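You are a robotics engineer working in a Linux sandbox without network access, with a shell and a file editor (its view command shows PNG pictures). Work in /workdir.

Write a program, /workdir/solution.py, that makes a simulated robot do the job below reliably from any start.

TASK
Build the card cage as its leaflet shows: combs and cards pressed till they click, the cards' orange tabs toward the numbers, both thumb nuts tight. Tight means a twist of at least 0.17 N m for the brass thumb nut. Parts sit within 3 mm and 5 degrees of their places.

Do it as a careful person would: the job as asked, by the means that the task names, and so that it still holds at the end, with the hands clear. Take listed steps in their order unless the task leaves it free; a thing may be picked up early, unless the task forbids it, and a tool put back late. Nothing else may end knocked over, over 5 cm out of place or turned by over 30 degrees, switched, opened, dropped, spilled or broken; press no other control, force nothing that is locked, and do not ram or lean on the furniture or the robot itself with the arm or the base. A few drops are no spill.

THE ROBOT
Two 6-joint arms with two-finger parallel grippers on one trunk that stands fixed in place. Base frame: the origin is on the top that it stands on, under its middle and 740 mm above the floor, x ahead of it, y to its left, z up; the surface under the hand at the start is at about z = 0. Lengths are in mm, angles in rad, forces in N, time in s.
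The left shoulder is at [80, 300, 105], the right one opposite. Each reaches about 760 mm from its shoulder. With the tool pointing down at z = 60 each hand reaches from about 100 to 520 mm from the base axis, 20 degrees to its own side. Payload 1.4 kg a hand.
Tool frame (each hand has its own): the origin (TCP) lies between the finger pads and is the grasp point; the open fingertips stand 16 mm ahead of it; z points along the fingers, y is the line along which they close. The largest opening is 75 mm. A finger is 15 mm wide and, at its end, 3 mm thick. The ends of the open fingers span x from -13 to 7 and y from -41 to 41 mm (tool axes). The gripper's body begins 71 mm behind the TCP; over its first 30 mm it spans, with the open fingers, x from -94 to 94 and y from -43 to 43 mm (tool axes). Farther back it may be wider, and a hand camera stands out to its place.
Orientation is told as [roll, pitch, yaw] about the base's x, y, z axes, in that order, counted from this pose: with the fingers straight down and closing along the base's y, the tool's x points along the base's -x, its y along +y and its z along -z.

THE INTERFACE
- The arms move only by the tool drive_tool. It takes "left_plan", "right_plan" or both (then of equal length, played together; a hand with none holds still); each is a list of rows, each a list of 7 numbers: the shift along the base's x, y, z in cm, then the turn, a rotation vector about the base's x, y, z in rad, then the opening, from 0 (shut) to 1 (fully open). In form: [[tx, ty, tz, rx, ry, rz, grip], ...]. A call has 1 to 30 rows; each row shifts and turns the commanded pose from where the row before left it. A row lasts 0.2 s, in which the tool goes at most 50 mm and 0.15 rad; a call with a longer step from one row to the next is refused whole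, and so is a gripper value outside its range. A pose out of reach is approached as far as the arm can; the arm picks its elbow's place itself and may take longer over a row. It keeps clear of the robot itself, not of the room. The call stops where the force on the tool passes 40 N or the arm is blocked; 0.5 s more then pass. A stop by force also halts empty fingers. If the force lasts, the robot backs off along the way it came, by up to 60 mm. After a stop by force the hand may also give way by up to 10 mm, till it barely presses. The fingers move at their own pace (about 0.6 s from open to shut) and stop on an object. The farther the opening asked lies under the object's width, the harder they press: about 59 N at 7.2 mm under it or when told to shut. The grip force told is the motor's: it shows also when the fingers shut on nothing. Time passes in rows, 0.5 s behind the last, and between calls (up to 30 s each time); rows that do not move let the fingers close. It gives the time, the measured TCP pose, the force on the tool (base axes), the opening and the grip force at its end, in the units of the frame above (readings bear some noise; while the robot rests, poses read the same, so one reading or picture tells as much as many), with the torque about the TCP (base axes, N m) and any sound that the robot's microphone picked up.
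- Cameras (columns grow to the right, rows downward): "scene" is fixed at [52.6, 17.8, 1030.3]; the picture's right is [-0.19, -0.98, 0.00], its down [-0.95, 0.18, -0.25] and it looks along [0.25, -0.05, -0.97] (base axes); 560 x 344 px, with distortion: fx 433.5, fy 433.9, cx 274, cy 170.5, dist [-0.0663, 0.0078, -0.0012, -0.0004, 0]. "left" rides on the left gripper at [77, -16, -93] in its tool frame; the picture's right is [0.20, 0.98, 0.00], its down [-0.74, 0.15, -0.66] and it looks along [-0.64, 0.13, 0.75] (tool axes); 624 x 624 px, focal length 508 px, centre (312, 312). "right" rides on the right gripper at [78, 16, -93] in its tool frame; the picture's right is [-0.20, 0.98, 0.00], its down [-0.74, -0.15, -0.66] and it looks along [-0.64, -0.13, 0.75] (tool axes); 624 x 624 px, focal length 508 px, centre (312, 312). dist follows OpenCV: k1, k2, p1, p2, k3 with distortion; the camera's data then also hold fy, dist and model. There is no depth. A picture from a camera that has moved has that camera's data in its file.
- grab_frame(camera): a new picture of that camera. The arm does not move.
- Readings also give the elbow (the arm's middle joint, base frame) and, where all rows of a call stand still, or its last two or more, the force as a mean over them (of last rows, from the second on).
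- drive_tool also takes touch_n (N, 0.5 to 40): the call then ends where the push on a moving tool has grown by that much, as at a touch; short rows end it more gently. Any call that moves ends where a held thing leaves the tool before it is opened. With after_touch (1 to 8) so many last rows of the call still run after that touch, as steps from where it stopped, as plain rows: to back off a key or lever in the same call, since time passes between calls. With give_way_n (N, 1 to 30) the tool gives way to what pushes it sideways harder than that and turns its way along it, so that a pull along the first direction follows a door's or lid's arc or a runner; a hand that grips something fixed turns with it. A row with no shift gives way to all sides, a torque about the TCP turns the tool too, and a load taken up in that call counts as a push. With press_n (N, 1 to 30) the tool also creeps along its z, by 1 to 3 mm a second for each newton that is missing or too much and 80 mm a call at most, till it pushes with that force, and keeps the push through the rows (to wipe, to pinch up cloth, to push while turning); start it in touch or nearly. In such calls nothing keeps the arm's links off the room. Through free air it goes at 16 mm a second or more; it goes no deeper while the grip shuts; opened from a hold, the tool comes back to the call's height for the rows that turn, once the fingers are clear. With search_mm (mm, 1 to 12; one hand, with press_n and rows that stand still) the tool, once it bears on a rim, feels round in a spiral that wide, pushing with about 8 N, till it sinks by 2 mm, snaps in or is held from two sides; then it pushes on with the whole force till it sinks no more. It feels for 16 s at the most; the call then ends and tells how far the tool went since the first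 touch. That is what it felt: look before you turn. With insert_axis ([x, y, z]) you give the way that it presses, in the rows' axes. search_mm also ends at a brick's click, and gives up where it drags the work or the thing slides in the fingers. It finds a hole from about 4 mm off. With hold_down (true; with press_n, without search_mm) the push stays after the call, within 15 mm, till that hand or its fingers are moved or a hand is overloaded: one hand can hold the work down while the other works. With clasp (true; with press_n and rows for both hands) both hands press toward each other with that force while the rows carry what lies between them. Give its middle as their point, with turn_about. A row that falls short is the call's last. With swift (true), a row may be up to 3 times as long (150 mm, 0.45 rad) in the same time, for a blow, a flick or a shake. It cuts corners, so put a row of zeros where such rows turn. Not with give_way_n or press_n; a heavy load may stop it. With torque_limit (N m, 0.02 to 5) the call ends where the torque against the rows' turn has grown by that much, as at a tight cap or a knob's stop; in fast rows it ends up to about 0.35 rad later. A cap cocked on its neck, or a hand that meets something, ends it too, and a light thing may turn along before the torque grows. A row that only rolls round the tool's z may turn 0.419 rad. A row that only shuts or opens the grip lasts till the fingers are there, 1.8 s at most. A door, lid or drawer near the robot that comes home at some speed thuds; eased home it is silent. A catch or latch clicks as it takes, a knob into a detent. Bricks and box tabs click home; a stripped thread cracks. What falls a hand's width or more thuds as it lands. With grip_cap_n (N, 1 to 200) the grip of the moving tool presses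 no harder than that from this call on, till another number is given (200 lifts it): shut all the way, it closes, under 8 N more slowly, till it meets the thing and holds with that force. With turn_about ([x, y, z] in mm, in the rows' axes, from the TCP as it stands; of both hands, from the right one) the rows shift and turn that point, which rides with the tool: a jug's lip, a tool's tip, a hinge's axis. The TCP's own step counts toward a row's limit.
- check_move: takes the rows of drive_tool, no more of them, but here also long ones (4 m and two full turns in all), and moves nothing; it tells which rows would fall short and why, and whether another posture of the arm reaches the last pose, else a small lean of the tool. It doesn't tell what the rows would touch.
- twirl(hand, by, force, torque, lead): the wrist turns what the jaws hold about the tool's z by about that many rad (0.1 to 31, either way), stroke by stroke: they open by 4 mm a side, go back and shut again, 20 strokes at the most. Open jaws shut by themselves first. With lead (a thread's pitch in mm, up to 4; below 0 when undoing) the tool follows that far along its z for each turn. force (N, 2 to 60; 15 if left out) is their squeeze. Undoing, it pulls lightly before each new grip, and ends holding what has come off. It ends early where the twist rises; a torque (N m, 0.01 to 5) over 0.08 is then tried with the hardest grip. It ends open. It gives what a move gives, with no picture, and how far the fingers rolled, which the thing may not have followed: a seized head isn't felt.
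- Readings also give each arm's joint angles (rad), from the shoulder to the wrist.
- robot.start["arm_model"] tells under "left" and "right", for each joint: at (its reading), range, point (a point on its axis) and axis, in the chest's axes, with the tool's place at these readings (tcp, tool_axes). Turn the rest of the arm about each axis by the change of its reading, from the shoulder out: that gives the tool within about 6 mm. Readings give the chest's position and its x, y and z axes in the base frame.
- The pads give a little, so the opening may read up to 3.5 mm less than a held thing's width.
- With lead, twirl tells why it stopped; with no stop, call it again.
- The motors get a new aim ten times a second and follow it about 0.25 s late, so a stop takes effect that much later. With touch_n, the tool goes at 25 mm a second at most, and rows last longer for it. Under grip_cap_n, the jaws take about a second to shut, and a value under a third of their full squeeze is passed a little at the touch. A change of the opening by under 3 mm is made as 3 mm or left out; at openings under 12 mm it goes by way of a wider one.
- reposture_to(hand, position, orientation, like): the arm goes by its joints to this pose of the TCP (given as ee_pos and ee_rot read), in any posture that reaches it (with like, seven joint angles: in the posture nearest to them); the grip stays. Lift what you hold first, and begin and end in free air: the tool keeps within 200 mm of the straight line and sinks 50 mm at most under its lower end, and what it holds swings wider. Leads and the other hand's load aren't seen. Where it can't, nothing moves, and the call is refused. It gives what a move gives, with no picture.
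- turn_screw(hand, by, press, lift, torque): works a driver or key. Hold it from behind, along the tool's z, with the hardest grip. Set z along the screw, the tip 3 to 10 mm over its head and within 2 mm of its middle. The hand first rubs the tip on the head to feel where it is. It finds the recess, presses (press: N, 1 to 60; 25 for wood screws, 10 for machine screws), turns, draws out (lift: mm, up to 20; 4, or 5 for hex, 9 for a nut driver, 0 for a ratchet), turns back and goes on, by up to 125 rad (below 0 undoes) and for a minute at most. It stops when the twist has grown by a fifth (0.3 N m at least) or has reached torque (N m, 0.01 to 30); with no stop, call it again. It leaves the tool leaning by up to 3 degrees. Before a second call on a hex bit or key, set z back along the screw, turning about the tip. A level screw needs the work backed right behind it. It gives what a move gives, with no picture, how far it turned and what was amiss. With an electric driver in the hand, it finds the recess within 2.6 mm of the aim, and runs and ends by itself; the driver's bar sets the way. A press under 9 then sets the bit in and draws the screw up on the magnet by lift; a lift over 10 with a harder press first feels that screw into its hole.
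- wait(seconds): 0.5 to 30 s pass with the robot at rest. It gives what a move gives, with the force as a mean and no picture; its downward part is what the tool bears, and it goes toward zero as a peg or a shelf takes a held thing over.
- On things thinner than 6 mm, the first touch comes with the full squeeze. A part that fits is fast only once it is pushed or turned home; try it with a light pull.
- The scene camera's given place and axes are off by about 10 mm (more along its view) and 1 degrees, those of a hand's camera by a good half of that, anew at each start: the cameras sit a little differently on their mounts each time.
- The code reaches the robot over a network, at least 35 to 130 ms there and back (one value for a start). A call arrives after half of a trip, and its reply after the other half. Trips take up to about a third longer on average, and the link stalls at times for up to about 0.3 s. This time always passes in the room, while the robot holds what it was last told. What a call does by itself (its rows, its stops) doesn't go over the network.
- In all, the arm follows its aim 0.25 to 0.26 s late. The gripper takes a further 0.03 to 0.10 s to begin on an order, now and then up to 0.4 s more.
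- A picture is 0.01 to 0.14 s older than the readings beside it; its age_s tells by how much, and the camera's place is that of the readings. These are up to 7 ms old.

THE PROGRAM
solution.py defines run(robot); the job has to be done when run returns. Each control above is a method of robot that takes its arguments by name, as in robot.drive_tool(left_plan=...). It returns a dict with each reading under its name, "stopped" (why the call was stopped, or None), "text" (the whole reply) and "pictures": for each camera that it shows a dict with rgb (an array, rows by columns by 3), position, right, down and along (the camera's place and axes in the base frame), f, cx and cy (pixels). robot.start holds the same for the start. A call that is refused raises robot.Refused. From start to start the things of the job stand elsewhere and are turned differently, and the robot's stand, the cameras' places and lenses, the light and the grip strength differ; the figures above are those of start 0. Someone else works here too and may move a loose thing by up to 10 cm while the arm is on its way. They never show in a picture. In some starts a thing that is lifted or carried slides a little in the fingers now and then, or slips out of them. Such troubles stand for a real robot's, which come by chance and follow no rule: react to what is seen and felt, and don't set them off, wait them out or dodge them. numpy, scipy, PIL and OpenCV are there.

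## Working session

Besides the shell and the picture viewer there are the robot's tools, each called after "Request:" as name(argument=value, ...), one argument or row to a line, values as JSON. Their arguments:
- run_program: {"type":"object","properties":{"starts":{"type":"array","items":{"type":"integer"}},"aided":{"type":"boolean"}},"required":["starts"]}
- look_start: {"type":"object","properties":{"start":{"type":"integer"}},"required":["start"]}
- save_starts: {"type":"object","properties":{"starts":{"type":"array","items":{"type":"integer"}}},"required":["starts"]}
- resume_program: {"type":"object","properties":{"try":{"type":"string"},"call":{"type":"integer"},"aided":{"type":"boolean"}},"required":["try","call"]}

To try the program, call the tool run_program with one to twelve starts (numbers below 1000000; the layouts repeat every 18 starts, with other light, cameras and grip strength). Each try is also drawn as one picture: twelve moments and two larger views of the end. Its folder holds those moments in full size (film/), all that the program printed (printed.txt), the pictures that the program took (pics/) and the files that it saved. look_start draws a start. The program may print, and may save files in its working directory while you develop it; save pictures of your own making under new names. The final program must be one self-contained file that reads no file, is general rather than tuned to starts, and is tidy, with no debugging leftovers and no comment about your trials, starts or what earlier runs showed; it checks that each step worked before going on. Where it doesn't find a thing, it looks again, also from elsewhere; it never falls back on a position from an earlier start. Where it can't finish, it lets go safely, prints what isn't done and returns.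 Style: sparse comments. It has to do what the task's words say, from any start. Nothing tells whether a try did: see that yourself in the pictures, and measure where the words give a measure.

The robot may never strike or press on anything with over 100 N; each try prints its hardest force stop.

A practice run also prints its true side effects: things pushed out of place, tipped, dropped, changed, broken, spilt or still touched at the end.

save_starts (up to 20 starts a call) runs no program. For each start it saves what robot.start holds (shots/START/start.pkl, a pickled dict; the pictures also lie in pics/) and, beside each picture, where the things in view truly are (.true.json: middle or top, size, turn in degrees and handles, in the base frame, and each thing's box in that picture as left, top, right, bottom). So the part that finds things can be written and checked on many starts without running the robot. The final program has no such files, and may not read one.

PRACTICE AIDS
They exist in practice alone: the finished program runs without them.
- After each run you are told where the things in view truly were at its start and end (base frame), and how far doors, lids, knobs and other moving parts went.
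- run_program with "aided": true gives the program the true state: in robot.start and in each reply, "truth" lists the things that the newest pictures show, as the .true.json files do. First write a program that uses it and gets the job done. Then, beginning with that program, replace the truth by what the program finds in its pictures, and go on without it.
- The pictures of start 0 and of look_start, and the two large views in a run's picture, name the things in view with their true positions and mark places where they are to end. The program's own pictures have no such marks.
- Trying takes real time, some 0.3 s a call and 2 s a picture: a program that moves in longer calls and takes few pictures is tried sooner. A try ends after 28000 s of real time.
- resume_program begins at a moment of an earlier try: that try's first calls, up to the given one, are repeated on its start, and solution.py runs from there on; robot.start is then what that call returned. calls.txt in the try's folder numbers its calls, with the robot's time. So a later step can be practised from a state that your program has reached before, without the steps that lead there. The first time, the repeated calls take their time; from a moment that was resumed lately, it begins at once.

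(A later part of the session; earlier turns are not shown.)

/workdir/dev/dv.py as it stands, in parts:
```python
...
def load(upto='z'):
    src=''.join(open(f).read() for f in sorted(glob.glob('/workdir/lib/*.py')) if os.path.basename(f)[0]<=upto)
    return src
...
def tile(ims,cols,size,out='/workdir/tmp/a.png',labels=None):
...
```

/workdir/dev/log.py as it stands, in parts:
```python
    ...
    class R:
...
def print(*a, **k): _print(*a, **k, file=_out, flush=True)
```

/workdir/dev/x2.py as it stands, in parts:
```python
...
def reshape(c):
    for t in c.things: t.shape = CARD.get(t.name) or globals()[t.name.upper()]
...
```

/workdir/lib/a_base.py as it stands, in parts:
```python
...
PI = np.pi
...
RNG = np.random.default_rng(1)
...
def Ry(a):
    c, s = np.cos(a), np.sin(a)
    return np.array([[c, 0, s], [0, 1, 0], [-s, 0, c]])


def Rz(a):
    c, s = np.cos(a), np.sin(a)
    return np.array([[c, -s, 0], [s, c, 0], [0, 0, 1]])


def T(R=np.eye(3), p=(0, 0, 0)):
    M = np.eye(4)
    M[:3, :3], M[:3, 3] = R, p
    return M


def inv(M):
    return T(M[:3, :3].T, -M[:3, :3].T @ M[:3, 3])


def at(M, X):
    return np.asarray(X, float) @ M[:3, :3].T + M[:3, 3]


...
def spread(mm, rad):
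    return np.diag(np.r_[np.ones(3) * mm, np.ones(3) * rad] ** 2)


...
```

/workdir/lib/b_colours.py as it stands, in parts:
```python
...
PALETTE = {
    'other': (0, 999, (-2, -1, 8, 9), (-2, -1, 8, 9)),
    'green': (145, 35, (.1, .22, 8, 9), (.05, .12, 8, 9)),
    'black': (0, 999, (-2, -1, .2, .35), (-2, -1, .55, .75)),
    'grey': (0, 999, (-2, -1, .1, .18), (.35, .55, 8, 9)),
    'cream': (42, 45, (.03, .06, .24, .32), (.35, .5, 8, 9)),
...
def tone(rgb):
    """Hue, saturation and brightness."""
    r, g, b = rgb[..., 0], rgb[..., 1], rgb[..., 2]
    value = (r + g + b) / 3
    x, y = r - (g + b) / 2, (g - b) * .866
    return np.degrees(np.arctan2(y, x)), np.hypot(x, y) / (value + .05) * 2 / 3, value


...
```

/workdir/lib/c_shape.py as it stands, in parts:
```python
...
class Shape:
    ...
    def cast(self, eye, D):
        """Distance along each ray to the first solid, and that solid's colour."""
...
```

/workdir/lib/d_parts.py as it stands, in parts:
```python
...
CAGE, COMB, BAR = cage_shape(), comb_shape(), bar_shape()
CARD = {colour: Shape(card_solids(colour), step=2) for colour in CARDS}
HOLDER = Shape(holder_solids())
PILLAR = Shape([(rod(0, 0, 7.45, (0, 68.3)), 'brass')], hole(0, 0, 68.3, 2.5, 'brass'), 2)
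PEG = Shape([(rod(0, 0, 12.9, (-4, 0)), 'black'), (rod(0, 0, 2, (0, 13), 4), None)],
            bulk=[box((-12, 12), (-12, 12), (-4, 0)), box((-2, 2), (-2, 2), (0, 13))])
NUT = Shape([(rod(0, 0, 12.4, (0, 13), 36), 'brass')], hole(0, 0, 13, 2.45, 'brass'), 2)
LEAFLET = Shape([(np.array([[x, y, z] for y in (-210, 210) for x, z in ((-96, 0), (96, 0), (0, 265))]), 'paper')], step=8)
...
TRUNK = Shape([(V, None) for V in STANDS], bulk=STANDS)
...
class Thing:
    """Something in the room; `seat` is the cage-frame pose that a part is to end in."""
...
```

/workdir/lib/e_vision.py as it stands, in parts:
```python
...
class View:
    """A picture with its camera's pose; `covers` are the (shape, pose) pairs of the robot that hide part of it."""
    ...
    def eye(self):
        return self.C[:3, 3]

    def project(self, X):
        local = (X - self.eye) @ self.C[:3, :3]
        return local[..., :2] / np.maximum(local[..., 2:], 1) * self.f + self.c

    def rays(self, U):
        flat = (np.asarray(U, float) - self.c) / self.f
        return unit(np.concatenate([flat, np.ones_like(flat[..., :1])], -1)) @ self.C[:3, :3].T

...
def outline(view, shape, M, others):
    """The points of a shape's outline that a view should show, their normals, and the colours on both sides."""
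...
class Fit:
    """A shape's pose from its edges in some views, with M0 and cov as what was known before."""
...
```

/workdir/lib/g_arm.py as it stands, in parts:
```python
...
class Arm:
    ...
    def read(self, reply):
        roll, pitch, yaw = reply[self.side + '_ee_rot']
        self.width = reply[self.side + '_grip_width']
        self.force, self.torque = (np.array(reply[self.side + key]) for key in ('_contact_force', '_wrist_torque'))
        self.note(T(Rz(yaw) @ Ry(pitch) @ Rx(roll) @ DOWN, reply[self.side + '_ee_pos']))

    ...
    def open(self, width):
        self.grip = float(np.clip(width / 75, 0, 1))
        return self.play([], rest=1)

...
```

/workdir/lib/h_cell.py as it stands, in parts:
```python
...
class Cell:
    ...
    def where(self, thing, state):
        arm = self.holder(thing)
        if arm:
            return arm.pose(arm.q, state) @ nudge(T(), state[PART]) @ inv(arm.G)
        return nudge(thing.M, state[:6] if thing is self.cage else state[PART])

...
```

Request:
run_program(
  starts=[23,27,31,32,33,35,22,28],
  aided=true,
)

```text
start 23: the program ran to its end; ended at 162 s after 85 calls; force stops 0; side effects: none; picture: runs/024_start23/film.png
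truly, at the start (base frame, mm): spacer pillar middle [303.0, -270.0, 38.0], turned -90.0 degrees; spacer pillar middle [303.0, -325.0, 38.0], turned -90.0 degrees; locking bar middle [197.0, -133.0, 12.0], turned -99.0 degrees; guide comb middle [325.0, 223.0, 6.0], turned -175.0 degrees; guide comb middle [260.0, -116.0, 18.0], turned -86.0 degrees; power card middle [418.0, -391.0, 37.0], turned -90.0 degrees; processor card middle [418.0, 79.0, 37.0], turned -90.0 degrees; memory card middle [418.0, 169.0, 37.0], turned -90.0 degrees; memory card middle [418.0, -301.0, 37.0], turned -90.0 degrees; video card middle [288.0, 89.0, 37.0], turned -90.0 degrees; sound card middle [418.0, 124.0, 37.0], turned -90.0 degrees; port card middle [418.0, -346.0, 37.0], turned -90.0 degrees; brass thumb nut middle [296.0, 38.0, 7.0], turned -67.0 degrees; brass thumb nut middle [340.0, -409.0, 7.0], turned -46.0 degrees; scrap tray middle [398.0, 315.0, 11.0], turned -90.0 degrees; steel thumb nut middle [374.0, 474.0, 76.0], turned -90.0 degrees
truly, at the end (base frame, mm): spacer pillar middle [303.0, -270.0, 38.0], turned -90.0 degrees; spacer pillar middle [303.0, -325.0, 38.0], turned -90.0 degrees; locking bar middle [197.0, -133.0, 12.0], turned -99.0 degrees; guide comb middle [325.0, 223.0, 6.0], turned -175.0 degrees; guide comb middle [260.0, -116.0, 18.0], turned -86.0 degrees; power card middle [418.0, -391.0, 37.0], turned -90.0 degrees; processor card middle [418.0, 79.0, 37.0], turned -90.0 degrees; memory card middle [418.0, 169.0, 37.0], turned -90.0 degrees; memory card middle [418.0, -301.0, 37.0], turned -90.0 degrees; video card middle [288.0, 89.0, 37.0], turned -90.0 degrees; sound card middle [418.0, 124.0, 37.0], turned -90.0 degrees; port card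 middle [418.0, -346.0, 37.0], turned -90.0 degrees; brass thumb nut middle [296.0, 38.0, 7.0], turned -67.0 degrees; brass thumb nut middle [340.0, -409.0, 7.0], turned -46.0 degrees; scrap tray middle [398.0, 315.0, 11.0], turned -90.0 degrees; steel thumb nut middle [374.0, 474.0, 76.0], turned -90.0 degrees

start 27: the program ran to its end; ended at 235 s after 104 calls; force stops 0; side effects: none; picture: runs/024_start27/film.png
truly, at the start (base frame, mm): spacer pillar middle [303.0, -420.0, 38.0], turned -90.0 degrees; spacer pillar middle [303.0, -475.0, 38.0], turned -90.0 degrees; locking bar middle [182.0, -342.0, 4.0], turned -96.0 degrees; guide comb middle [344.0, -306.0, 18.0], turned -90.0 degrees; guide comb middle [284.0, -219.0, 6.0], turned 100.0 degrees; power card middle [418.0, -541.0, 37.0], turned -90.0 degrees; processor card middle [418.0, -71.0, 37.0], turned -90.0 degrees; memory card middle [418.0, 19.0, 37.0], turned -90.0 degrees; memory card middle [418.0, -451.0, 37.0], turned -90.0 degrees; video card middle [288.0, -61.0, 37.0], turned -90.0 degrees; sound card middle [418.0, -26.0, 37.0], turned -90.0 degrees; port card middle [418.0, -496.0, 37.0], turned -90.0 degrees; brass thumb nut middle [208.0, -515.0, 7.0], turned 57.0 degrees; brass thumb nut middle [122.0, -431.0, 7.0], turned -50.0 degrees; steel thumb nut middle [374.0, 324.0, 76.0], turned -90.0 degrees; cooling fan middle [374.0, 380.0, 62.0], turned -90.0 degrees
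truly, at the end (base frame, mm): spacer pillar middle [303.0, -420.0, 38.0], turned -90.0 degrees; spacer pillar middle [303.0, -475.0, 38.0], turned -90.0 degrees; locking bar middle [182.0, -342.0, 4.0], turned -96.0 degrees; guide comb middle [344.0, -306.0, 18.0], turned -90.0 degrees; guide comb middle [284.0, -219.0, 6.0], turned 100.0 degrees; power card middle [418.0, -541.0, 37.0], turned -90.0 degrees; processor card middle [418.0, -71.0, 37.0], turned -90.0 degrees; memory card middle [418.0, 19.0, 37.0], turned -90.0 degrees; memory card middle [418.0, -451.0, 37.0], turned -90.0 degrees; video card middle [288.0, -61.0, 37.0], turned -90.0 degrees; sound card middle [418.0, -26.0, 37.0], turned -90.0 degrees; port card middle [418.0, -496.0, 37.0], turned -90.0 degrees; brass thumb nut middle [208.0, -515.0, 7.0], turned 57.0 degrees; steel thumb nut middle [374.0, 324.0, 76.0], turned -90.0 degrees; scrap tray middle [398.0, 165.0, 11.0], turned -90.0 degrees; cooling fan middle [374.0, 380.0, 62.0], turned -90.0 degrees

start 31: the program ran to its end; ended at 221 s after 95 calls; force stops 0; side effects: none; picture: runs/024_start31/film.png
truly, at the start (base frame, mm): spacer pillar middle [303.0, -220.0, 38.0], turned -90.0 degrees; spacer pillar middle [303.0, -275.0, 38.0], turned -90.0 degrees; locking bar middle [219.0, -49.0, 13.0], turned -88.0 degrees; guide comb middle [409.0, 272.0, 6.0], turned 12.0 degrees; guide comb middle [85.0, -46.0, 6.0], turned 90.0 degrees; power card middle [418.0, -341.0, 37.0], turned -90.0 degrees; memory card middle [418.0, 219.0, 37.0], turned -90.0 degrees; memory card middle [418.0, -251.0, 37.0], turned -90.0 degrees; video card middle [288.0, 139.0, 37.0], turned -90.0 degrees; sound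 card middle [418.0, 174.0, 37.0], turned -90.0 degrees; port card middle [418.0, -296.0, 37.0], turned -90.0 degrees; brass thumb nut middle [171.0, -217.0, 7.0], turned -165.0 degrees; brass thumb nut middle [268.0, -101.0, 7.0], turned -74.0 degrees; scrap tray middle [398.0, 365.0, 11.0], turned -90.0 degrees; steel thumb nut middle [374.0, 524.0, 76.0], turned -90.0 degrees; leaflet middle [584.0, -141.0, 133.0], turned -91.0 degrees
truly, at the end (base frame, mm): spacer pillar middle [303.0, -220.0, 38.0], turned -90.0 degrees; spacer pillar middle [303.0, -275.0, 38.0], turned -90.0 degrees; locking bar middle [219.0, -49.0, 13.0], turned -88.0 degrees; guide comb middle [409.0, 272.0, 6.0], turned 12.0 degrees; guide comb middle [85.0, -46.0, 6.0], turned 90.0 degrees; power card middle [418.0, -341.0, 37.0], turned -90.0 degrees; processor card middle [418.0, 129.0, 37.0], turned -90.0 degrees; memory card middle [418.0, 219.0, 37.0], turned -90.0 degrees; memory card middle [418.0, -251.0, 37.0], turned -90.0 degrees; video card middle [288.0, 139.0, 37.0], turned -90.0 degrees; sound card middle [418.0, 174.0, 37.0], turned -90.0 degrees; port card middle [418.0, -296.0, 37.0], turned -90.0 degrees; brass thumb nut middle [171.0, -217.0, 7.0], turned -165.0 degrees; brass thumb nut middle [268.0, -101.0, 7.0], turned -74.0 degrees; scrap tray middle [398.0, 365.0, 11.0], turned -90.0 degrees; steel thumb nut middle [374.0, 524.0, 76.0], turned -90.0 degrees

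start 32: the program ran to its end; ended at 213 s after 95 calls; force stops 0; side effects: none; picture: runs/024_start32/film.png
truly, at the start (base frame, mm): spacer pillar middle [303.0, -420.0, 38.0], turned -90.0 degrees; spacer pillar middle [303.0, -475.0, 38.0], turned -90.0 degrees; locking bar middle [176.0, -267.0, 9.0], turned -109.0 degrees; guide comb middle [311.0, -238.0, 18.0], turned -82.0 degrees; guide comb middle [138.0, -497.0, 6.0], turned 145.0 degrees; power card middle [418.0, -541.0, 37.0], turned -90.0 degrees; processor card middle [418.0, -71.0, 37.0], turned -90.0 degrees; memory card middle [418.0, 19.0, 37.0], turned -90.0 degrees; memory card middle [418.0, -451.0, 37.0], turned -90.0 degrees; video card middle [288.0, -61.0, 37.0], turned -90.0 degrees; sound card middle [418.0, -26.0, 37.0], turned -90.0 degrees; port card middle [418.0, -496.0, 37.0], turned -90.0 degrees; brass thumb nut middle [503.0, -273.0, 7.0], turned -92.0 degrees; brass thumb nut middle [493.0, -330.0, 7.0], turned -81.0 degrees; steel thumb nut middle [374.0, 324.0, 76.0], turned -90.0 degrees; cooling fan middle [374.0, 380.0, 62.0], turned -90.0 degrees
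truly, at the end (base frame, mm): spacer pillar middle [303.0, -420.0, 38.0], turned -90.0 degrees; spacer pillar middle [303.0, -475.0, 38.0], turned -90.0 degrees; locking bar middle [176.0, -267.0, 9.0], turned -109.0 degrees; guide comb middle [311.0, -238.0, 18.0], turned -82.0 degrees; guide comb middle [138.0, -497.0, 6.0], turned 145.0 degrees; power card middle [418.0, -541.0, 37.0], turned -90.0 degrees; processor card middle [418.0, -71.0, 37.0], turned -90.0 degrees; memory card middle [418.0, 19.0, 37.0], turned -90.0 degrees; memory card middle [418.0, -451.0, 37.0], turned -90.0 degrees; video card middle [288.0, -61.0, 37.0], turned -90.0 degrees; sound card middle [418.0, -26.0, 37.0], turned -90.0 degrees; port card middle [418.0, -496.0, 37.0], turned -90.0 degrees; brass thumb nut middle [503.0, -273.0, 7.0], turned -92.0 degrees; brass thumb nut middle [493.0, -330.0, 7.0], turned -81.0 degrees; scrap tray middle [398.0, 165.0, 11.0], turned -90.0 degrees; leaflet middle [631.0, -239.0, 133.0], turned -91.0 degrees

start 33: the program ran to its end; ended at 161 s after 81 calls; force stops 0; side effects: none; picture: runs/024_start33/film.png
truly, at the start (base frame, mm): spacer pillar middle [303.0, -220.0, 38.0], turned -90.0 degrees; spacer pillar middle [303.0, -275.0, 38.0], turned -90.0 degrees; locking bar middle [237.0, -51.0, 10.0], turned -88.0 degrees; guide comb middle [500.0, -124.0, 6.0], turned -90.0 degrees; guide comb middle [127.0, 12.0, 6.0], turned 94.0 degrees; power card middle [418.0, -341.0, 37.0], turned -90.0 degrees; processor card middle [418.0, 129.0, 37.0], turned -90.0 degrees; memory card middle [418.0, 219.0, 37.0], turned -90.0 degrees; memory card middle [418.0, -251.0, 37.0], turned -90.0 degrees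; video card middle [288.0, 139.0, 37.0], turned -90.0 degrees; sound card middle [418.0, 174.0, 37.0], turned -90.0 degrees; port card middle [418.0, -296.0, 37.0], turned -90.0 degrees; brass thumb nut middle [508.0, -384.0, 7.0], turned 60.0 degrees; brass thumb nut middle [341.0, -81.0, 7.0], turned 151.0 degrees; scrap tray middle [398.0, 365.0, 11.0], turned -90.0 degrees; steel thumb nut middle [374.0, 524.0, 76.0], turned -90.0 degrees
truly, at the end (base frame, mm): spacer pillar middle [303.0, -220.0, 38.0], turned -90.0 degrees; spacer pillar middle [303.0, -275.0, 38.0], turned -90.0 degrees; locking bar middle [237.0, -51.0, 10.0], turned -88.0 degrees; guide comb middle [500.0, -124.0, 6.0], turned -90.0 degrees; guide comb middle [127.0, 12.0, 6.0], turned 94.0 degrees; power card middle [418.0, -341.0, 37.0], turned -90.0 degrees; processor card middle [418.0, 129.0, 37.0], turned -90.0 degrees; memory card middle [418.0, 219.0, 37.0], turned -90.0 degrees; memory card middle [418.0, -251.0, 37.0], turned -90.0 degrees; video card middle [288.0, 139.0, 37.0], turned -90.0 degrees; sound card middle [418.0, 174.0, 37.0], turned -90.0 degrees; port card middle [418.0, -296.0, 37.0], turned -90.0 degrees; brass thumb nut middle [508.0, -384.0, 7.0], turned 60.0 degrees; brass thumb nut middle [341.0, -81.0, 7.0], turned 151.0 degrees; leaflet middle [634.0, -67.0, 133.0], turned -90.0 degrees

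start 35: the program ran to its end; ended at 196 s after 91 calls; force stops 0; side effects: none; picture: runs/024_start35/film.png
truly, at the start (base frame, mm): spacer pillar middle [303.0, -220.0, 38.0], turned -90.0 degrees; spacer pillar middle [303.0, -275.0, 38.0], turned -90.0 degrees; locking bar middle [178.0, -10.0, 4.0], turned -89.0 degrees; guide comb middle [287.0, -63.0, 6.0], turned -92.0 degrees; guide comb middle [258.0, -50.0, 18.0], turned -90.0 degrees; power card middle [418.0, -341.0, 37.0], turned -90.0 degrees; processor card middle [418.0, 129.0, 37.0], turned -90.0 degrees; memory card middle [418.0, 219.0, 37.0], turned -90.0 degrees; memory card middle [418.0, -251.0, 37.0], turned -90.0 degrees; video card middle [288.0, 139.0, 37.0], turned -90.0 degrees; sound card middle [418.0, 174.0, 37.0], turned -90.0 degrees; port card middle [418.0, -296.0, 37.0], turned -90.0 degrees; brass thumb nut middle [365.0, -209.0, 7.0], turned 113.0 degrees; brass thumb nut middle [331.0, -320.0, 7.0], turned 175.0 degrees; scrap tray middle [398.0, 365.0, 11.0], turned -90.0 degrees; steel thumb nut middle [374.0, 524.0, 76.0], turned -90.0 degrees
truly, at the end (base frame, mm): spacer pillar middle [303.0, -220.0, 38.0], turned -90.0 degrees; spacer pillar middle [303.0, -275.0, 38.0], turned -90.0 degrees; locking bar middle [178.0, -10.0, 4.0], turned -89.0 degrees; guide comb middle [287.0, -63.0, 6.0], turned -92.0 degrees; guide comb middle [258.0, -50.0, 18.0], turned -90.0 degrees; power card middle [418.0, -341.0, 37.0], turned -90.0 degrees; processor card middle [418.0, 129.0, 37.0], turned -90.0 degrees; memory card middle [418.0, 219.0, 37.0], turned -90.0 degrees; memory card middle [418.0, -251.0, 37.0], turned -90.0 degrees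; video card middle [288.0, 139.0, 37.0], turned -90.0 degrees; sound card middle [418.0, 174.0, 37.0], turned -90.0 degrees; port card middle [418.0, -296.0, 37.0], turned -90.0 degrees; brass thumb nut middle [365.0, -209.0, 7.0], turned 113.0 degrees; brass thumb nut middle [331.0, -320.0, 7.0], turned 175.0 degrees; scrap tray middle [398.0, 365.0, 11.0], turned -90.0 degrees; steel thumb nut middle [374.0, 524.0, 76.0], turned -90.0 degrees

start 22: the program ran to its end; ended at 174 s after 83 calls; force stops 0; side effects: none; picture: runs/024_start22/film.png
truly, at the start (base frame, mm): spacer pillar middle [303.0, -220.0, 38.0], turned -90.0 degrees; spacer pillar middle [303.0, -275.0, 38.0], turned -90.0 degrees; locking bar middle [214.0, -50.0, 13.0], turned -90.0 degrees; guide comb middle [167.0, -191.0, 6.0], turned -88.0 degrees; guide comb middle [253.0, -100.0, 18.0], turned -91.0 degrees; power card middle [418.0, -341.0, 37.0], turned -90.0 degrees; processor card middle [418.0, 129.0, 37.0], turned -90.0 degrees; memory card middle [418.0, 219.0, 37.0], turned -90.0 degrees; memory card middle [418.0, -251.0, 37.0], turned -90.0 degrees; video card middle [288.0, 139.0, 37.0], turned -90.0 degrees; sound card middle [418.0, 174.0, 37.0], turned -90.0 degrees; port card middle [418.0, -296.0, 37.0], turned -90.0 degrees; brass thumb nut middle [300.0, -20.0, 7.0], turned 102.0 degrees; brass thumb nut middle [78.0, -80.0, 7.0], turned -83.0 degrees; scrap tray middle [398.0, 365.0, 11.0], turned -90.0 degrees; cooling fan middle [374.0, 580.0, 62.0], turned -90.0 degrees
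truly, at the end (base frame, mm): spacer pillar middle [303.0, -220.0, 38.0], turned -90.0 degrees; spacer pillar middle [303.0, -275.0, 38.0], turned -90.0 degrees; locking bar middle [214.0, -50.0, 13.0], turned -90.0 degrees; guide comb middle [167.0, -191.0, 6.0], turned -88.0 degrees; guide comb middle [253.0, -100.0, 18.0], turned -91.0 degrees; power card middle [418.0, -341.0, 37.0], turned -90.0 degrees; processor card middle [418.0, 129.0, 37.0], turned -90.0 degrees; memory card middle [418.0, 219.0, 37.0], turned -90.0 degrees; memory card middle [418.0, -251.0, 37.0], turned -90.0 degrees; video card middle [288.0, 139.0, 37.0], turned -90.0 degrees; sound card middle [418.0, 174.0, 37.0], turned -90.0 degrees; port card middle [418.0, -296.0, 37.0], turned -90.0 degrees; brass thumb nut middle [300.0, -20.0, 7.0], turned 102.0 degrees; brass thumb nut middle [78.0, -80.0, 7.0], turned -83.0 degrees; scrap tray middle [398.0, 365.0, 11.0], turned -90.0 degrees; steel thumb nut middle [374.0, 524.0, 76.0], turned -90.0 degrees

start 28: the program crashed; ended at 117 s after 60 calls; force stops 0; side effects: none; picture: runs/024_start28/film.png
truly, at the start (base frame, mm): spacer pillar middle [303.0, -320.0, 38.0], turned -90.0 degrees; spacer pillar middle [303.0, -375.0, 38.0], turned -90.0 degrees; locking bar middle [218.0, -152.0, 13.0], turned -90.0 degrees; guide comb middle [339.0, -167.0, 18.0], turned -94.0 degrees; guide comb middle [278.0, -155.0, 18.0], turned -101.0 degrees; power card middle [418.0, -441.0, 37.0], turned -90.0 degrees; processor card middle [418.0, 29.0, 37.0], turned -90.0 degrees; memory card middle [418.0, -351.0, 37.0], turned -90.0 degrees; video card middle [288.0, 39.0, 37.0], turned -90.0 degrees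; sound card middle [418.0, 74.0, 37.0], turned -90.0 degrees; port card middle [418.0, -396.0, 37.0], turned -90.0 degrees; brass thumb nut middle [234.0, -360.0, 7.0], turned 48.0 degrees; brass thumb nut middle [121.0, -239.0, 7.0], turned -49.0 degrees; scrap tray middle [398.0, 265.0, 11.0], turned -90.0 degrees; steel thumb nut middle [374.0, 424.0, 76.0], turned -90.0 degrees; cooling fan middle [374.0, 480.0, 62.0], turned -90.0 degrees
truly, at the end (base frame, mm): spacer pillar middle [303.0, -320.0, 38.0], turned -90.0 degrees; spacer pillar middle [303.0, -375.0, 38.0], turned -90.0 degrees; locking bar middle [218.0, -152.0, 13.0], turned -90.0 degrees; guide comb middle [278.0, -155.0, 18.0], turned -101.0 degrees; power card middle [418.0, -441.0, 37.0], turned -90.0 degrees; processor card middle [418.0, 29.0, 37.0], turned -90.0 degrees; memory card middle [418.0, 119.0, 37.0], turned -90.0 degrees; memory card middle [418.0, -351.0, 37.0], turned -90.0 degrees; sound card middle [418.0, 74.0, 37.0], turned -90.0 degrees; port card middle [418.0, -396.0, 37.0], turned -90.0 degrees; brass thumb nut middle [234.0, -360.0, 7.0], turned 48.0 degrees; brass thumb nut middle [121.0, -239.0, 7.0], turned -49.0 degrees; steel thumb nut middle [374.0, 424.0, 76.0], turned -90.0 degrees; cooling fan middle [374.0, 480.0, 62.0], turned -90.0 degrees; scrap tray middle [398.0, 265.0, 11.0], turned -90.0 degrees; heat sink middle [374.0, 480.0, 47.0], turned -90.0 degrees
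Traceback (most recent call last):
  File "solution.py", line 1008, in run
    t0 = time.process_time(); c.scan(grid, 3, views); print('scan', len(views), time.process_time() - t0, 'time', c.t)
                              ~~~~~~^^^^^^^^^^^^^^^^
  File "solution.py", line 861, in scan
    view = self.glance(arm, points[group], 280, [v for v in views if self.shown(v.C, points[group], []).mean() > .5])
  File "solution.py", line 847, in glance
    arm.move(q)
    ~~~~~~~~^^^
  File "solution.py", line 698, in move
    way = self.route(goal, ignore)
  File "solution.py", line 694, in route
    raise Trouble('no free way')
<run_path>.Trouble: no free way
```

```bash
cd /workdir; cat > dev/sv.py <<'E'
"survey data loader"
exec(open('/workdir/dev/dv.py').read())
import json
COL = {'power': 'red', 'processor': 'black', 'memory': 'green', 'video': 'blue', 'sound': 'yellow', 'port': 'white'}
def shape_of(name): return CARD.get(name) or globals().get(name)
def view_of(e, white=None):
    p=dict(e['pic']); p['rgb']=cv2.imdecode(p['rgb'],1)
    v=View(p,e['C'],e['white'] if white is None else white,[(shape_of(n),M) for n,M in e['covers']]); v.side=e['side']; v.q=e['q']; return v
def log(run): return pickle.load(open(glob.glob(f'/workdir/runs/{run}*/log.pkl')[0],'rb'))
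SURVEYS=[os.path.basename(os.path.dirname(f)) for f in sorted(glob.glob('/workdir/runs/02[34]*/cal.pkl'))]
def true_things(L):
    d={}
    for e in L:
        for t in e['truth'] or []: d[(t['name'],*np.round(np.array(t['centre'])/4))]=t
    cage=[M for n,M,_ in L[-1]['things'] if n=='CAGE'][0]; out=[Thing('cage',CAGE,cage),Thing('trunk',TRUNK,T())]
    for t in d.values():
        w=t['name'].split(); R=Rz(np.radians(t['yaw']+90)); M=T(R,[*t['centre'][:2],t['foot_top_z'][0]])
        if w[-1]=='card': out+=[Thing(COL[w[0]],CARD[COL[w[0]]],M,'card'),Thing('holder',HOLDER,M)]
        if w[-1]=='pillar': out+=[Thing('pillar',PILLAR,M,'pillar'),Thing('peg',PEG,M)]
        if w[-1]=='comb':
            if t['tilt']>45: R=R@Ry(PI/2); M=T(R,t['centre']-R@COMB.middle)
            out.append(Thing('comb',COMB,M,'comb'))
        if w[-1]=='bar': out.append(Thing('bar',BAR,T(R,t['centre']-R@BAR.middle),'bar'))
        if w[0]=='brass': out.append(Thing('nut',NUT,M,'nut'))
        if w[0]=='leaflet' and abs(t['centre'][1]-cage[1,3])<200: out.append(Thing('leaflet',LEAFLET,M))
        if out[-1].kind or w[-1] in('card','pillar','leaflet'): out[-1].t=t
    return out
def survey(run):
    L=log(run); white={e['side']:e['white'] for e in L}
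    views=[view_of(e,white[e['side']]) for e in L[6:]]
    return L,views,true_things(L)
def overlay(v,things=(),scale=1,gain=120):
    im=np.clip(v.rgb[:,:,::-1]*gain,0,255).astype(np.uint8); im=cv2.resize(im,None,fx=scale,fy=scale,interpolation=cv2.INTER_CUBIC)
    for k,(s,M) in enumerate(things):
        if len(s.P):
            i=outline(v,s,M,things[:k]+things[k+1:])[0]
            for u in v.project(at(M,s.P[i])): cv2.circle(im,tuple(np.rint((u+.5)*scale-.5).astype(int)),scale//2,(255,0,255),-1)
    return np.ascontiguousarray(im[::-1,::-1])
E
python3 - <<'E'
exec(open('/workdir/dev/sv.py').read())
L,views,things=survey('024_start32'); print(len(views))
tile([overlay(v) for v in views[::1][:35]],7,280,labels=range(40))
E
```

```text
36
```

View /workdir/tmp/a.png

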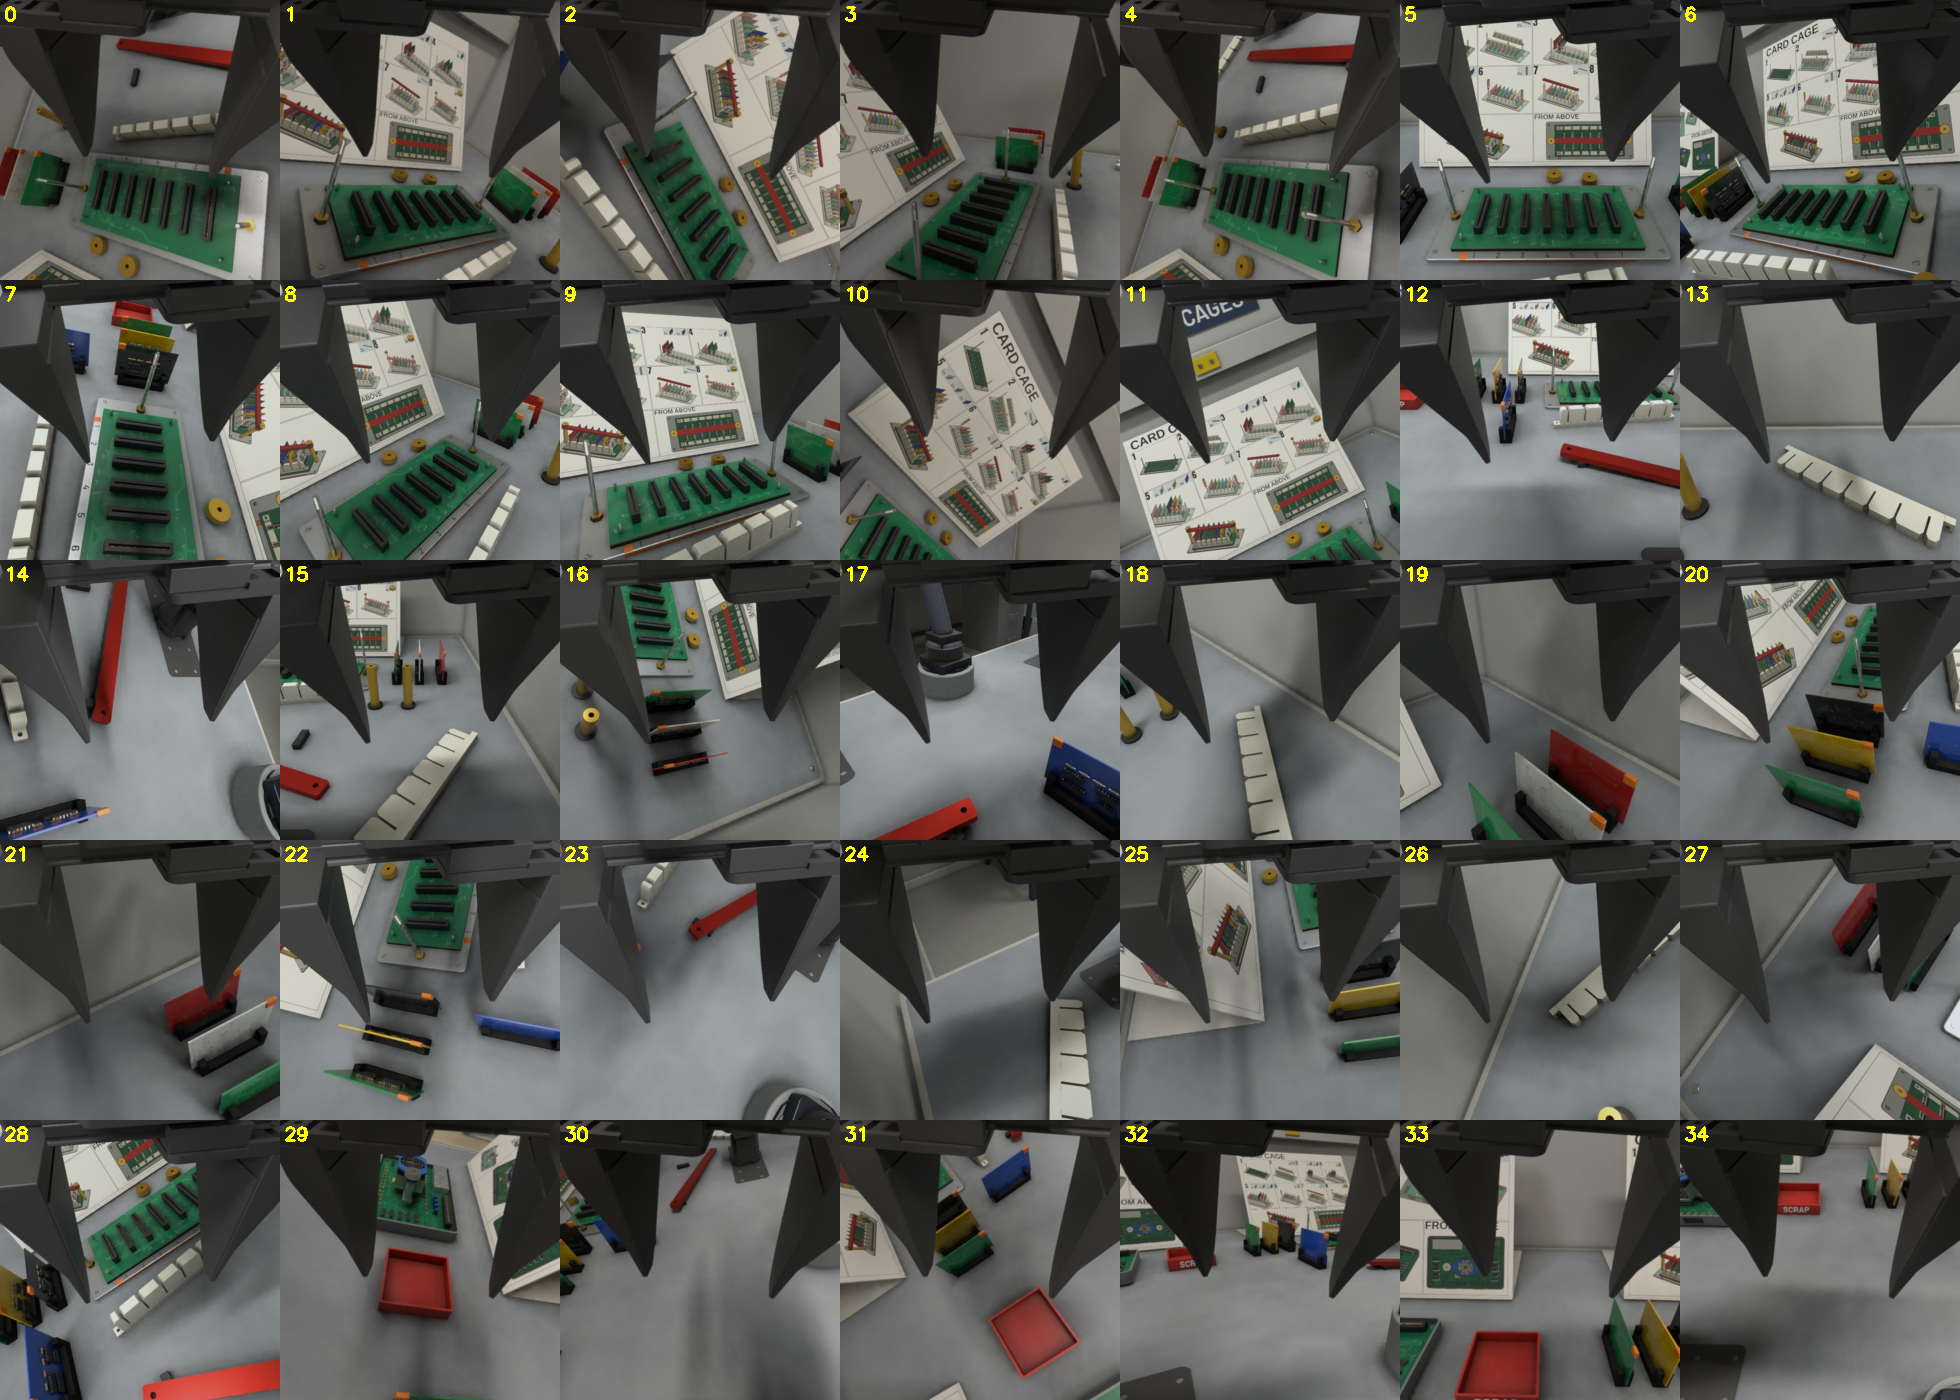

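```bash
cd /workdir; cat > dev/c1.py <<'E'
exec(open('/workdir/dev/sv.py').read())
rows=[]; poses={}
for ri,run in enumerate(SURVEYS):
    L,views,things=survey(run)
    for t in things:
        if t.kind or t.name=='leaflet':
            others=[(o.shape,o.M) for o in things if o is not t]
            starts=[t.M]
            if t.kind=='comb' and abs(t.M[2,2])<.5:
                R=t.M[:3,:3]; c=t.centre; starts=[T(Q,c-Q@COMB.middle) for Q in (R,Rz(PI)@R)]
            fs=[Fit(t.shape,M,spread([2,2,3 if t.kind=='bar' else 1],[.02,.3 if t.kind=='bar' else .02,.02]),views,others,(9,5,3)) for M in starts]
            f=max(fs,key=lambda f:f.found); print(run[-2:],t.name,'%.2f'%f.share,f.count,end='; '); t.M=f.M
    print()
    poses[run]=[(t.name,t.M) for t in things]
    g=np.arange(2,624,4); U=np.stack(np.meshgrid(g,g),-1).reshape(-1,2)
    for vi,v in enumerate(views):
        D=v.rays(U); far=np.full(len(D),np.inf); lab=np.full(len(D),-1)
        for k,(s,M) in enumerate([(t.shape,t.M) for t in things]+v.covers):
            d,c=s.cast(at(inv(M),v.eye),D@M[:3,:3]); hit=d<far; far[hit]=d[hit]
            name=things[k].name if k<len(things) else 'robot'
            lab[hit]=np.where(c[hit]<0,-2,c[hit]+100*['cage','holder','peg','leaflet','bar','nut','pillar','comb'].index(name)+100 if name in ['cage','holder','peg','leaflet','bar','nut','pillar','comb'] else c[hit])
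        G=v.eye+D*(-v.eye[2]/np.minimum(D[:,2],-1e-3))[:,None]; ky=things[0].M[1,3]
        lab[(lab==-1)&(G[:,0]>-30)&(G[:,0]<600)&(G[:,1]>ky-350)&(G[:,1]<ky+360)]=99
        im=lab.reshape(156,156).astype(np.float32); ok=(cv2.erode(im,np.ones((3,3)))==cv2.dilate(im,np.ones((3,3)))).ravel()&(lab>=0)
        raw=(v.rgb*v.white)[U[:,1],U[:,0]]
        sel=np.nonzero(ok)[0]; sel=sel[(lab[sel]!=99)&(lab[sel]//100!=4)|(RNG.random(len(sel))<.15)]
        rows.append(np.c_[np.full(len(sel),ri),np.full(len(sel),v.side=='right'),np.full(len(sel),vi),lab[sel],raw[sel]].astype(np.float32))
np.save('tmp/pix.npy',np.vstack(rows)); pickle.dump(poses,open('tmp/poses.pkl','wb'))
E
time python3 dev/c1.py
```

```text
19 pillar 0.79 345; 19 pillar 0.41 521; 19 bar 0.60 1283; 19 comb 0.66 1825; 19 comb 0.59 1160; 19 red 0.65 591; 19 black 0.78 721; 19 green 0.46 683; 19 green 0.68 865; 19 blue 0.76 400; 19 yellow 0.47 644; 19 white 0.53 589; 19 nut 0.39 337; 19 nut 0.44 310; 19 leaflet 0.64 1106; 
21 pillar 0.64 183; 21 pillar 0.63 368; 21 bar 0.75 941; 21 comb 0.53 1706; 21 comb 0.76 1192; 21 red 0.62 521; 21 black 0.39 647; 21 green 0.50 772; 21 green 0.63 629; 21 blue 0.62 477; 21 yellow 0.31 684; 21 white 0.46 539; 21 nut 0.53 303; 21 leaflet 0.57 1109; 21 nut 0.62 175; 
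26 pillar 0.83 331; 26 pillar 0.59 452; 26 bar 0.68 847; 26 comb 0.61 767; 26 comb 0.51 1246; 26 red 0.61 809; 26 black 0.68 739; 26 green 0.64 775; 26 green 0.63 1042; 26 blue 0.63 557; 26 yellow 0.48 894; 26 white 0.59 821; 26 nut 0.61 185; 26 nut 0.59 292; 26 leaflet 0.52 1331; 
29 pillar 0.61 637; 29 pillar 0.60 387; 29 bar 0.53 1396; 29 comb 0.63 1832; 29 comb 0.57 1379; 29 red 0.60 730; 29 black 0.56 911; 29 green 0.52 587; 29 green 0.57 997; 29 blue 0.49 716; 29 yellow 0.36 742; 29 white 0.49 739; 29 nut 0.45 348; 29 nut 0.48 685; 29 leaflet 0.44 1415; 
22 pillar 0.76 414; 22 pillar 0.95 280; 22 bar 0.57 977; 22 comb 0.56 890; 22 comb 0.73 1084; 22 red 0.46 518; 22 black 0.79 743; 22 green 0.53 725; 22 green 0.70 771; 22 blue 0.71 603; 22 yellow 0.51 656; 22 white 0.37 557; 22 nut 0.67 435; 22 nut 0.33 274; 22 leaflet 0.54 1168; 
23 pillar 0.78 351; 23 pillar 0.58 489; 23 bar 0.62 849; 23 comb 0.37 1111; 23 comb 0.65 923; 23 red 0.75 698; 23 black 0.86 372; 23 green 0.60 393; 23 green 0.76 643; 23 blue 0.58 553; 23 yellow 0.57 456; 23 white 0.55 778; 23 nut 0.44 243; 23 nut 0.59 203; 23 leaflet 0.55 1147; 
27 pillar 0.92 425; 27 pillar 0.75 669; 27 bar 0.69 980; 27 comb 0.53 2269; 27 comb 0.39 1440; 27 red 0.61 992; 27 black 0.72 914; 27 green 0.72 1025; 27 green 0.65 1251; 27 blue 0.66 899; 27 yellow 0.64 993; 27 white 0.51 1056; 27 nut 0.48 441; 27 nut 0.40 337; 27 leaflet 0.35 1449; 
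31 pillar 0.52 270; 31 pillar 0.34 410; 31 bar 0.75 833; 31 comb 0.40 1098; 31 comb 0.34 969; 31 red 0.35 716; 31 green 0.41 813; 31 green 0.46 989; 31 blue 0.73 505; 31 yellow 0.34 793; 31 white 0.25 941; 31 nut 0.44 301; 31 nut 0.59 269; 31 black 0.79 631; 31 leaflet 0.50 1167; 
32 pillar 0.93 313; 32 pillar 0.72 433; 32 bar 0.58 840; 32 comb 0.70 1569; 32 comb 0.70 855; 32 red 0.75 841; 32 black 0.66 796; 32 green 0.58 834; 32 green 0.69 974; 32 blue 0.57 729; 32 yellow 0.38 1013; 32 white 0.62 898; 32 nut 0.74 853; 32 nut 0.88 577; 32 leaflet 0.59 1256; 
33 pillar 0.98 235; 33 pillar 0.49 332; 33 bar 0.81 999; 33 comb 0.64 2096; 33 comb 0.71 1075; 33 red 0.59 567; 33 black 0.73 657; 33 green 0.53 769; 33 green 0.61 886; 33 blue 0.69 592; 33 yellow 0.48 749; 33 white 0.61 666; 33 nut 0.56 190; 33 nut 0.60 737; 33 leaflet 0.58 1340; 
35 pillar 0.91 329; 35 pillar 0.80 279; 35 bar 0.70 1180; 35 comb 0.73 1162; 35 comb 0.63 797; 35 red 0.73 670; 35 black 0.84 643; 35 green 0.83 595; 35 green 0.80 1002; 35 blue 0.87 509; 35 yellow 0.58 793; 35 white 0.62 684; 35 nut 0.74 438; 35 nut 0.57 303; 35 leaflet 0.59 1345; 
real	0m46.535s
user	0m46.289s
sys	0m0.379s
```

```bash
cd /workdir; cat > dev/c2.py <<'E'
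exec(open('/workdir/dev/dv.py').read())
A=np.load('tmp/pix.npy'); names=list(PALETTE); obj=['card','cage','holder','peg','leaflet','bar','nut','pillar','comb']
N=np.zeros((len(A),3))
for r in range(11):
    for s in (0,1):
        m=(A[:,0]==r)&(A[:,1]==s); t=m&(A[:,3]==99); P=A[t,4:]
        w=np.median(P/P.mean(1,keepdims=True),0)*np.percentile(P.mean(1),70); N[m]=A[m,4:]/w
        pv=[np.percentile(A[t&(A[:,2]==v),4:].mean(1),85)/w.mean() for v in np.unique(A[t,2]) if (t&(A[:,2]==v)).sum()>200]
        if s: print(r,s,w.round(),np.round(pv,2))
np.save('tmp/pixn.npy',N)
h,sat,val=tone(N)
for lab in np.unique(A[:,3]).astype(int):
    m=A[:,3]==lab; name='table' if lab==99 else obj[lab//100]+'/'+names[lab%100]
    c=np.degrees(np.angle((sat[m]*np.exp(1j*np.radians(h[m]))).mean())); hh=(h[m]-c+180)%360-180+c; p=[2,10,50,90,98]
    print('%-15s %6d hue'%(name,m.sum()),np.percentile(hh,p).round(),'sat',np.percentile(sat[m],p).round(2),'val',np.percentile(val[m],p).round(2))
E
python3 dev/c2.py
```

```text
0 1 [151. 150. 147.] [0.97 0.88 1.12 1.12 1.01 1.04 1.08 0.94 1.16 0.88 1.02 1.07 1.06 0.73 0.8  1.14 1.01]
1 1 [113. 109. 102.] [1.09 1.05 1.04 1.13 1.12 1.08 0.97 1.04 0.86 1.15 0.84 0.87 1.2  0.93]
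2 1 [123. 123. 122.] [1.13 0.93 1.02 1.05 0.98 1.07 0.97 1.11 1.07 0.94 1.15 1.   0.92 0.94 0.87 1.22 0.94 1.01 1.12 1.11 0.91 0.84]
3 1 [147. 153. 151.] [0.98 1.12 1.09 0.86 1.   1.07 1.02 1.21 1.05 0.94 1.09 0.98 0.92 0.96 0.8  1.   0.99 1.11 0.86 1.12 1.01 1.12 1.21 0.92]
4 1 [137. 130. 127.] [0.96 0.91 0.95 1.11 1.11 0.95 1.06 1.   1.21 1.03 0.85 1.15 0.82 1.16 0.8 ]
5 1 [145. 147. 150.] [0.99 0.84 1.04 1.02 0.94 1.04 0.86 1.02 0.88 1.09 0.89 0.91 1.13 1.18 0.99 0.76 1.15]
6 1 [121. 122. 119.] [1.04 1.09 1.08 1.04 1.05 0.99 1.14 0.95 1.25 0.95 1.05 1.26 0.95 1.03 0.94 1.   1.29 1.   0.91 0.82 1.05 1.23]
7 1 [141. 140. 137.] [0.93 0.9  1.13 1.14 0.91 1.12 1.03 1.07 1.13 0.92 0.94 1.14 0.75 1.08 0.8  1.02]
8 1 [152. 155. 153.] [0.98 0.96 1.08 0.96 1.   1.18 1.   1.21 1.04 0.95 1.16 1.11 0.84 0.96 0.83 1.09 1.15 0.9  0.93 0.99 0.94 1.05]
9 1 [128. 130. 132.] [1.1  0.94 1.08 1.06 1.14 1.06 1.   0.91 0.97 1.14 0.83 1.09 0.94 1.04 1.14]
10 1 [145. 144. 140.] [0.98 0.88 1.07 1.24 1.06 1.06 1.07 0.85 0.87 1.09 0.99 1.07 0.87 1.05 1.18 0.86]
card/green       30060 hue [108. 132. 139. 142. 144.] sat [0.16 0.3  0.46 0.63 0.73] val [0.21 0.28 0.39 0.53 0.67]
card/black       12302 hue [-107.  -36.   45.  189.  229.] sat [0.   0.01 0.02 0.13 0.29] val [0.06 0.1  0.21 0.38 0.53]
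card/white       11907 hue [17. 43. 51. 61. 70.] sat [0.03 0.04 0.05 0.06 0.13] val [0.47 0.59 0.83 1.01 1.19]
card/orange       1103 hue [12. 21. 23. 25. 38.] sat [0.19 0.52 0.75 0.85 0.91] val [0.34 0.43 0.64 1.02 1.15]
card/red         11308 hue [0. 1. 2. 3. 4.] sat [0.48 0.62 0.85 1.05 1.16] val [0.16 0.23 0.35 0.49 0.59]
card/yellow      12661 hue [41. 44. 46. 48. 49.] sat [0.33 0.44 0.66 0.87 0.89] val [0.31 0.39 0.53 0.71 0.93]
card/blue         9009 hue [-139. -137. -135. -133. -130.] sat [0.21 0.38 0.55 0.64 0.8 ] val [0.27 0.35 0.43 0.55 0.77]
table           314743 hue [-140. -123.   37.  198.  213.] sat [0.   0.   0.01 0.01 0.02] val [0.46 0.64 0.91 1.11 1.21]
cage/green      186282 hue [132. 139. 145. 148. 150.] sat [0.17 0.26 0.39 0.5  0.6 ] val [0.24 0.33 0.48 0.63 0.73]
cage/black       64330 hue [ -5.  16.  49. 134. 146.] sat [0.01 0.02 0.05 0.17 0.31] val [0.06 0.08 0.21 0.41 0.51]
cage/grey        91884 hue [  5.  22.  39.  53. 101.] sat [0.01 0.02 0.03 0.06 0.43] val [0.47 0.63 0.88 1.46 1.71]
holder/black     34058 hue [-127.  -49.   22.   83.  171.] sat [0.01 0.01 0.04 0.09 0.28] val [0.02 0.04 0.11 0.22 0.44]
peg/black          791 hue [-63. -12.  22.  44.  77.] sat [0.   0.01 0.03 0.09 0.38] val [0.1  0.22 0.34 0.49 0.81]
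leaflet/paper   133817 hue [  3.  34.  39.  73. 136.] sat [0.03 0.05 0.07 0.21 0.63] val [0.35 0.5  1.24 1.54 1.64]
bar/red          35111 hue [2. 3. 4. 4. 5.] sat [0.53 0.82 1.01 1.06 1.1 ] val [0.23 0.32 0.47 0.9  1.06]
nut/brass         9236 hue [35. 40. 42. 47. 60.] sat [0.24 0.43 0.57 0.61 0.69] val [0.21 0.41 0.68 1.24 1.59]
pillar/brass      8171 hue [31. 40. 42. 44. 51.] sat [0.26 0.43 0.57 0.6  0.67] val [0.15 0.42 0.56 0.77 1.33]
comb/cream      115874 hue [39. 41. 44. 48. 59.] sat [0.03 0.06 0.08 0.1  0.12] val [0.46 0.68 1.34 1.7  1.85]
```

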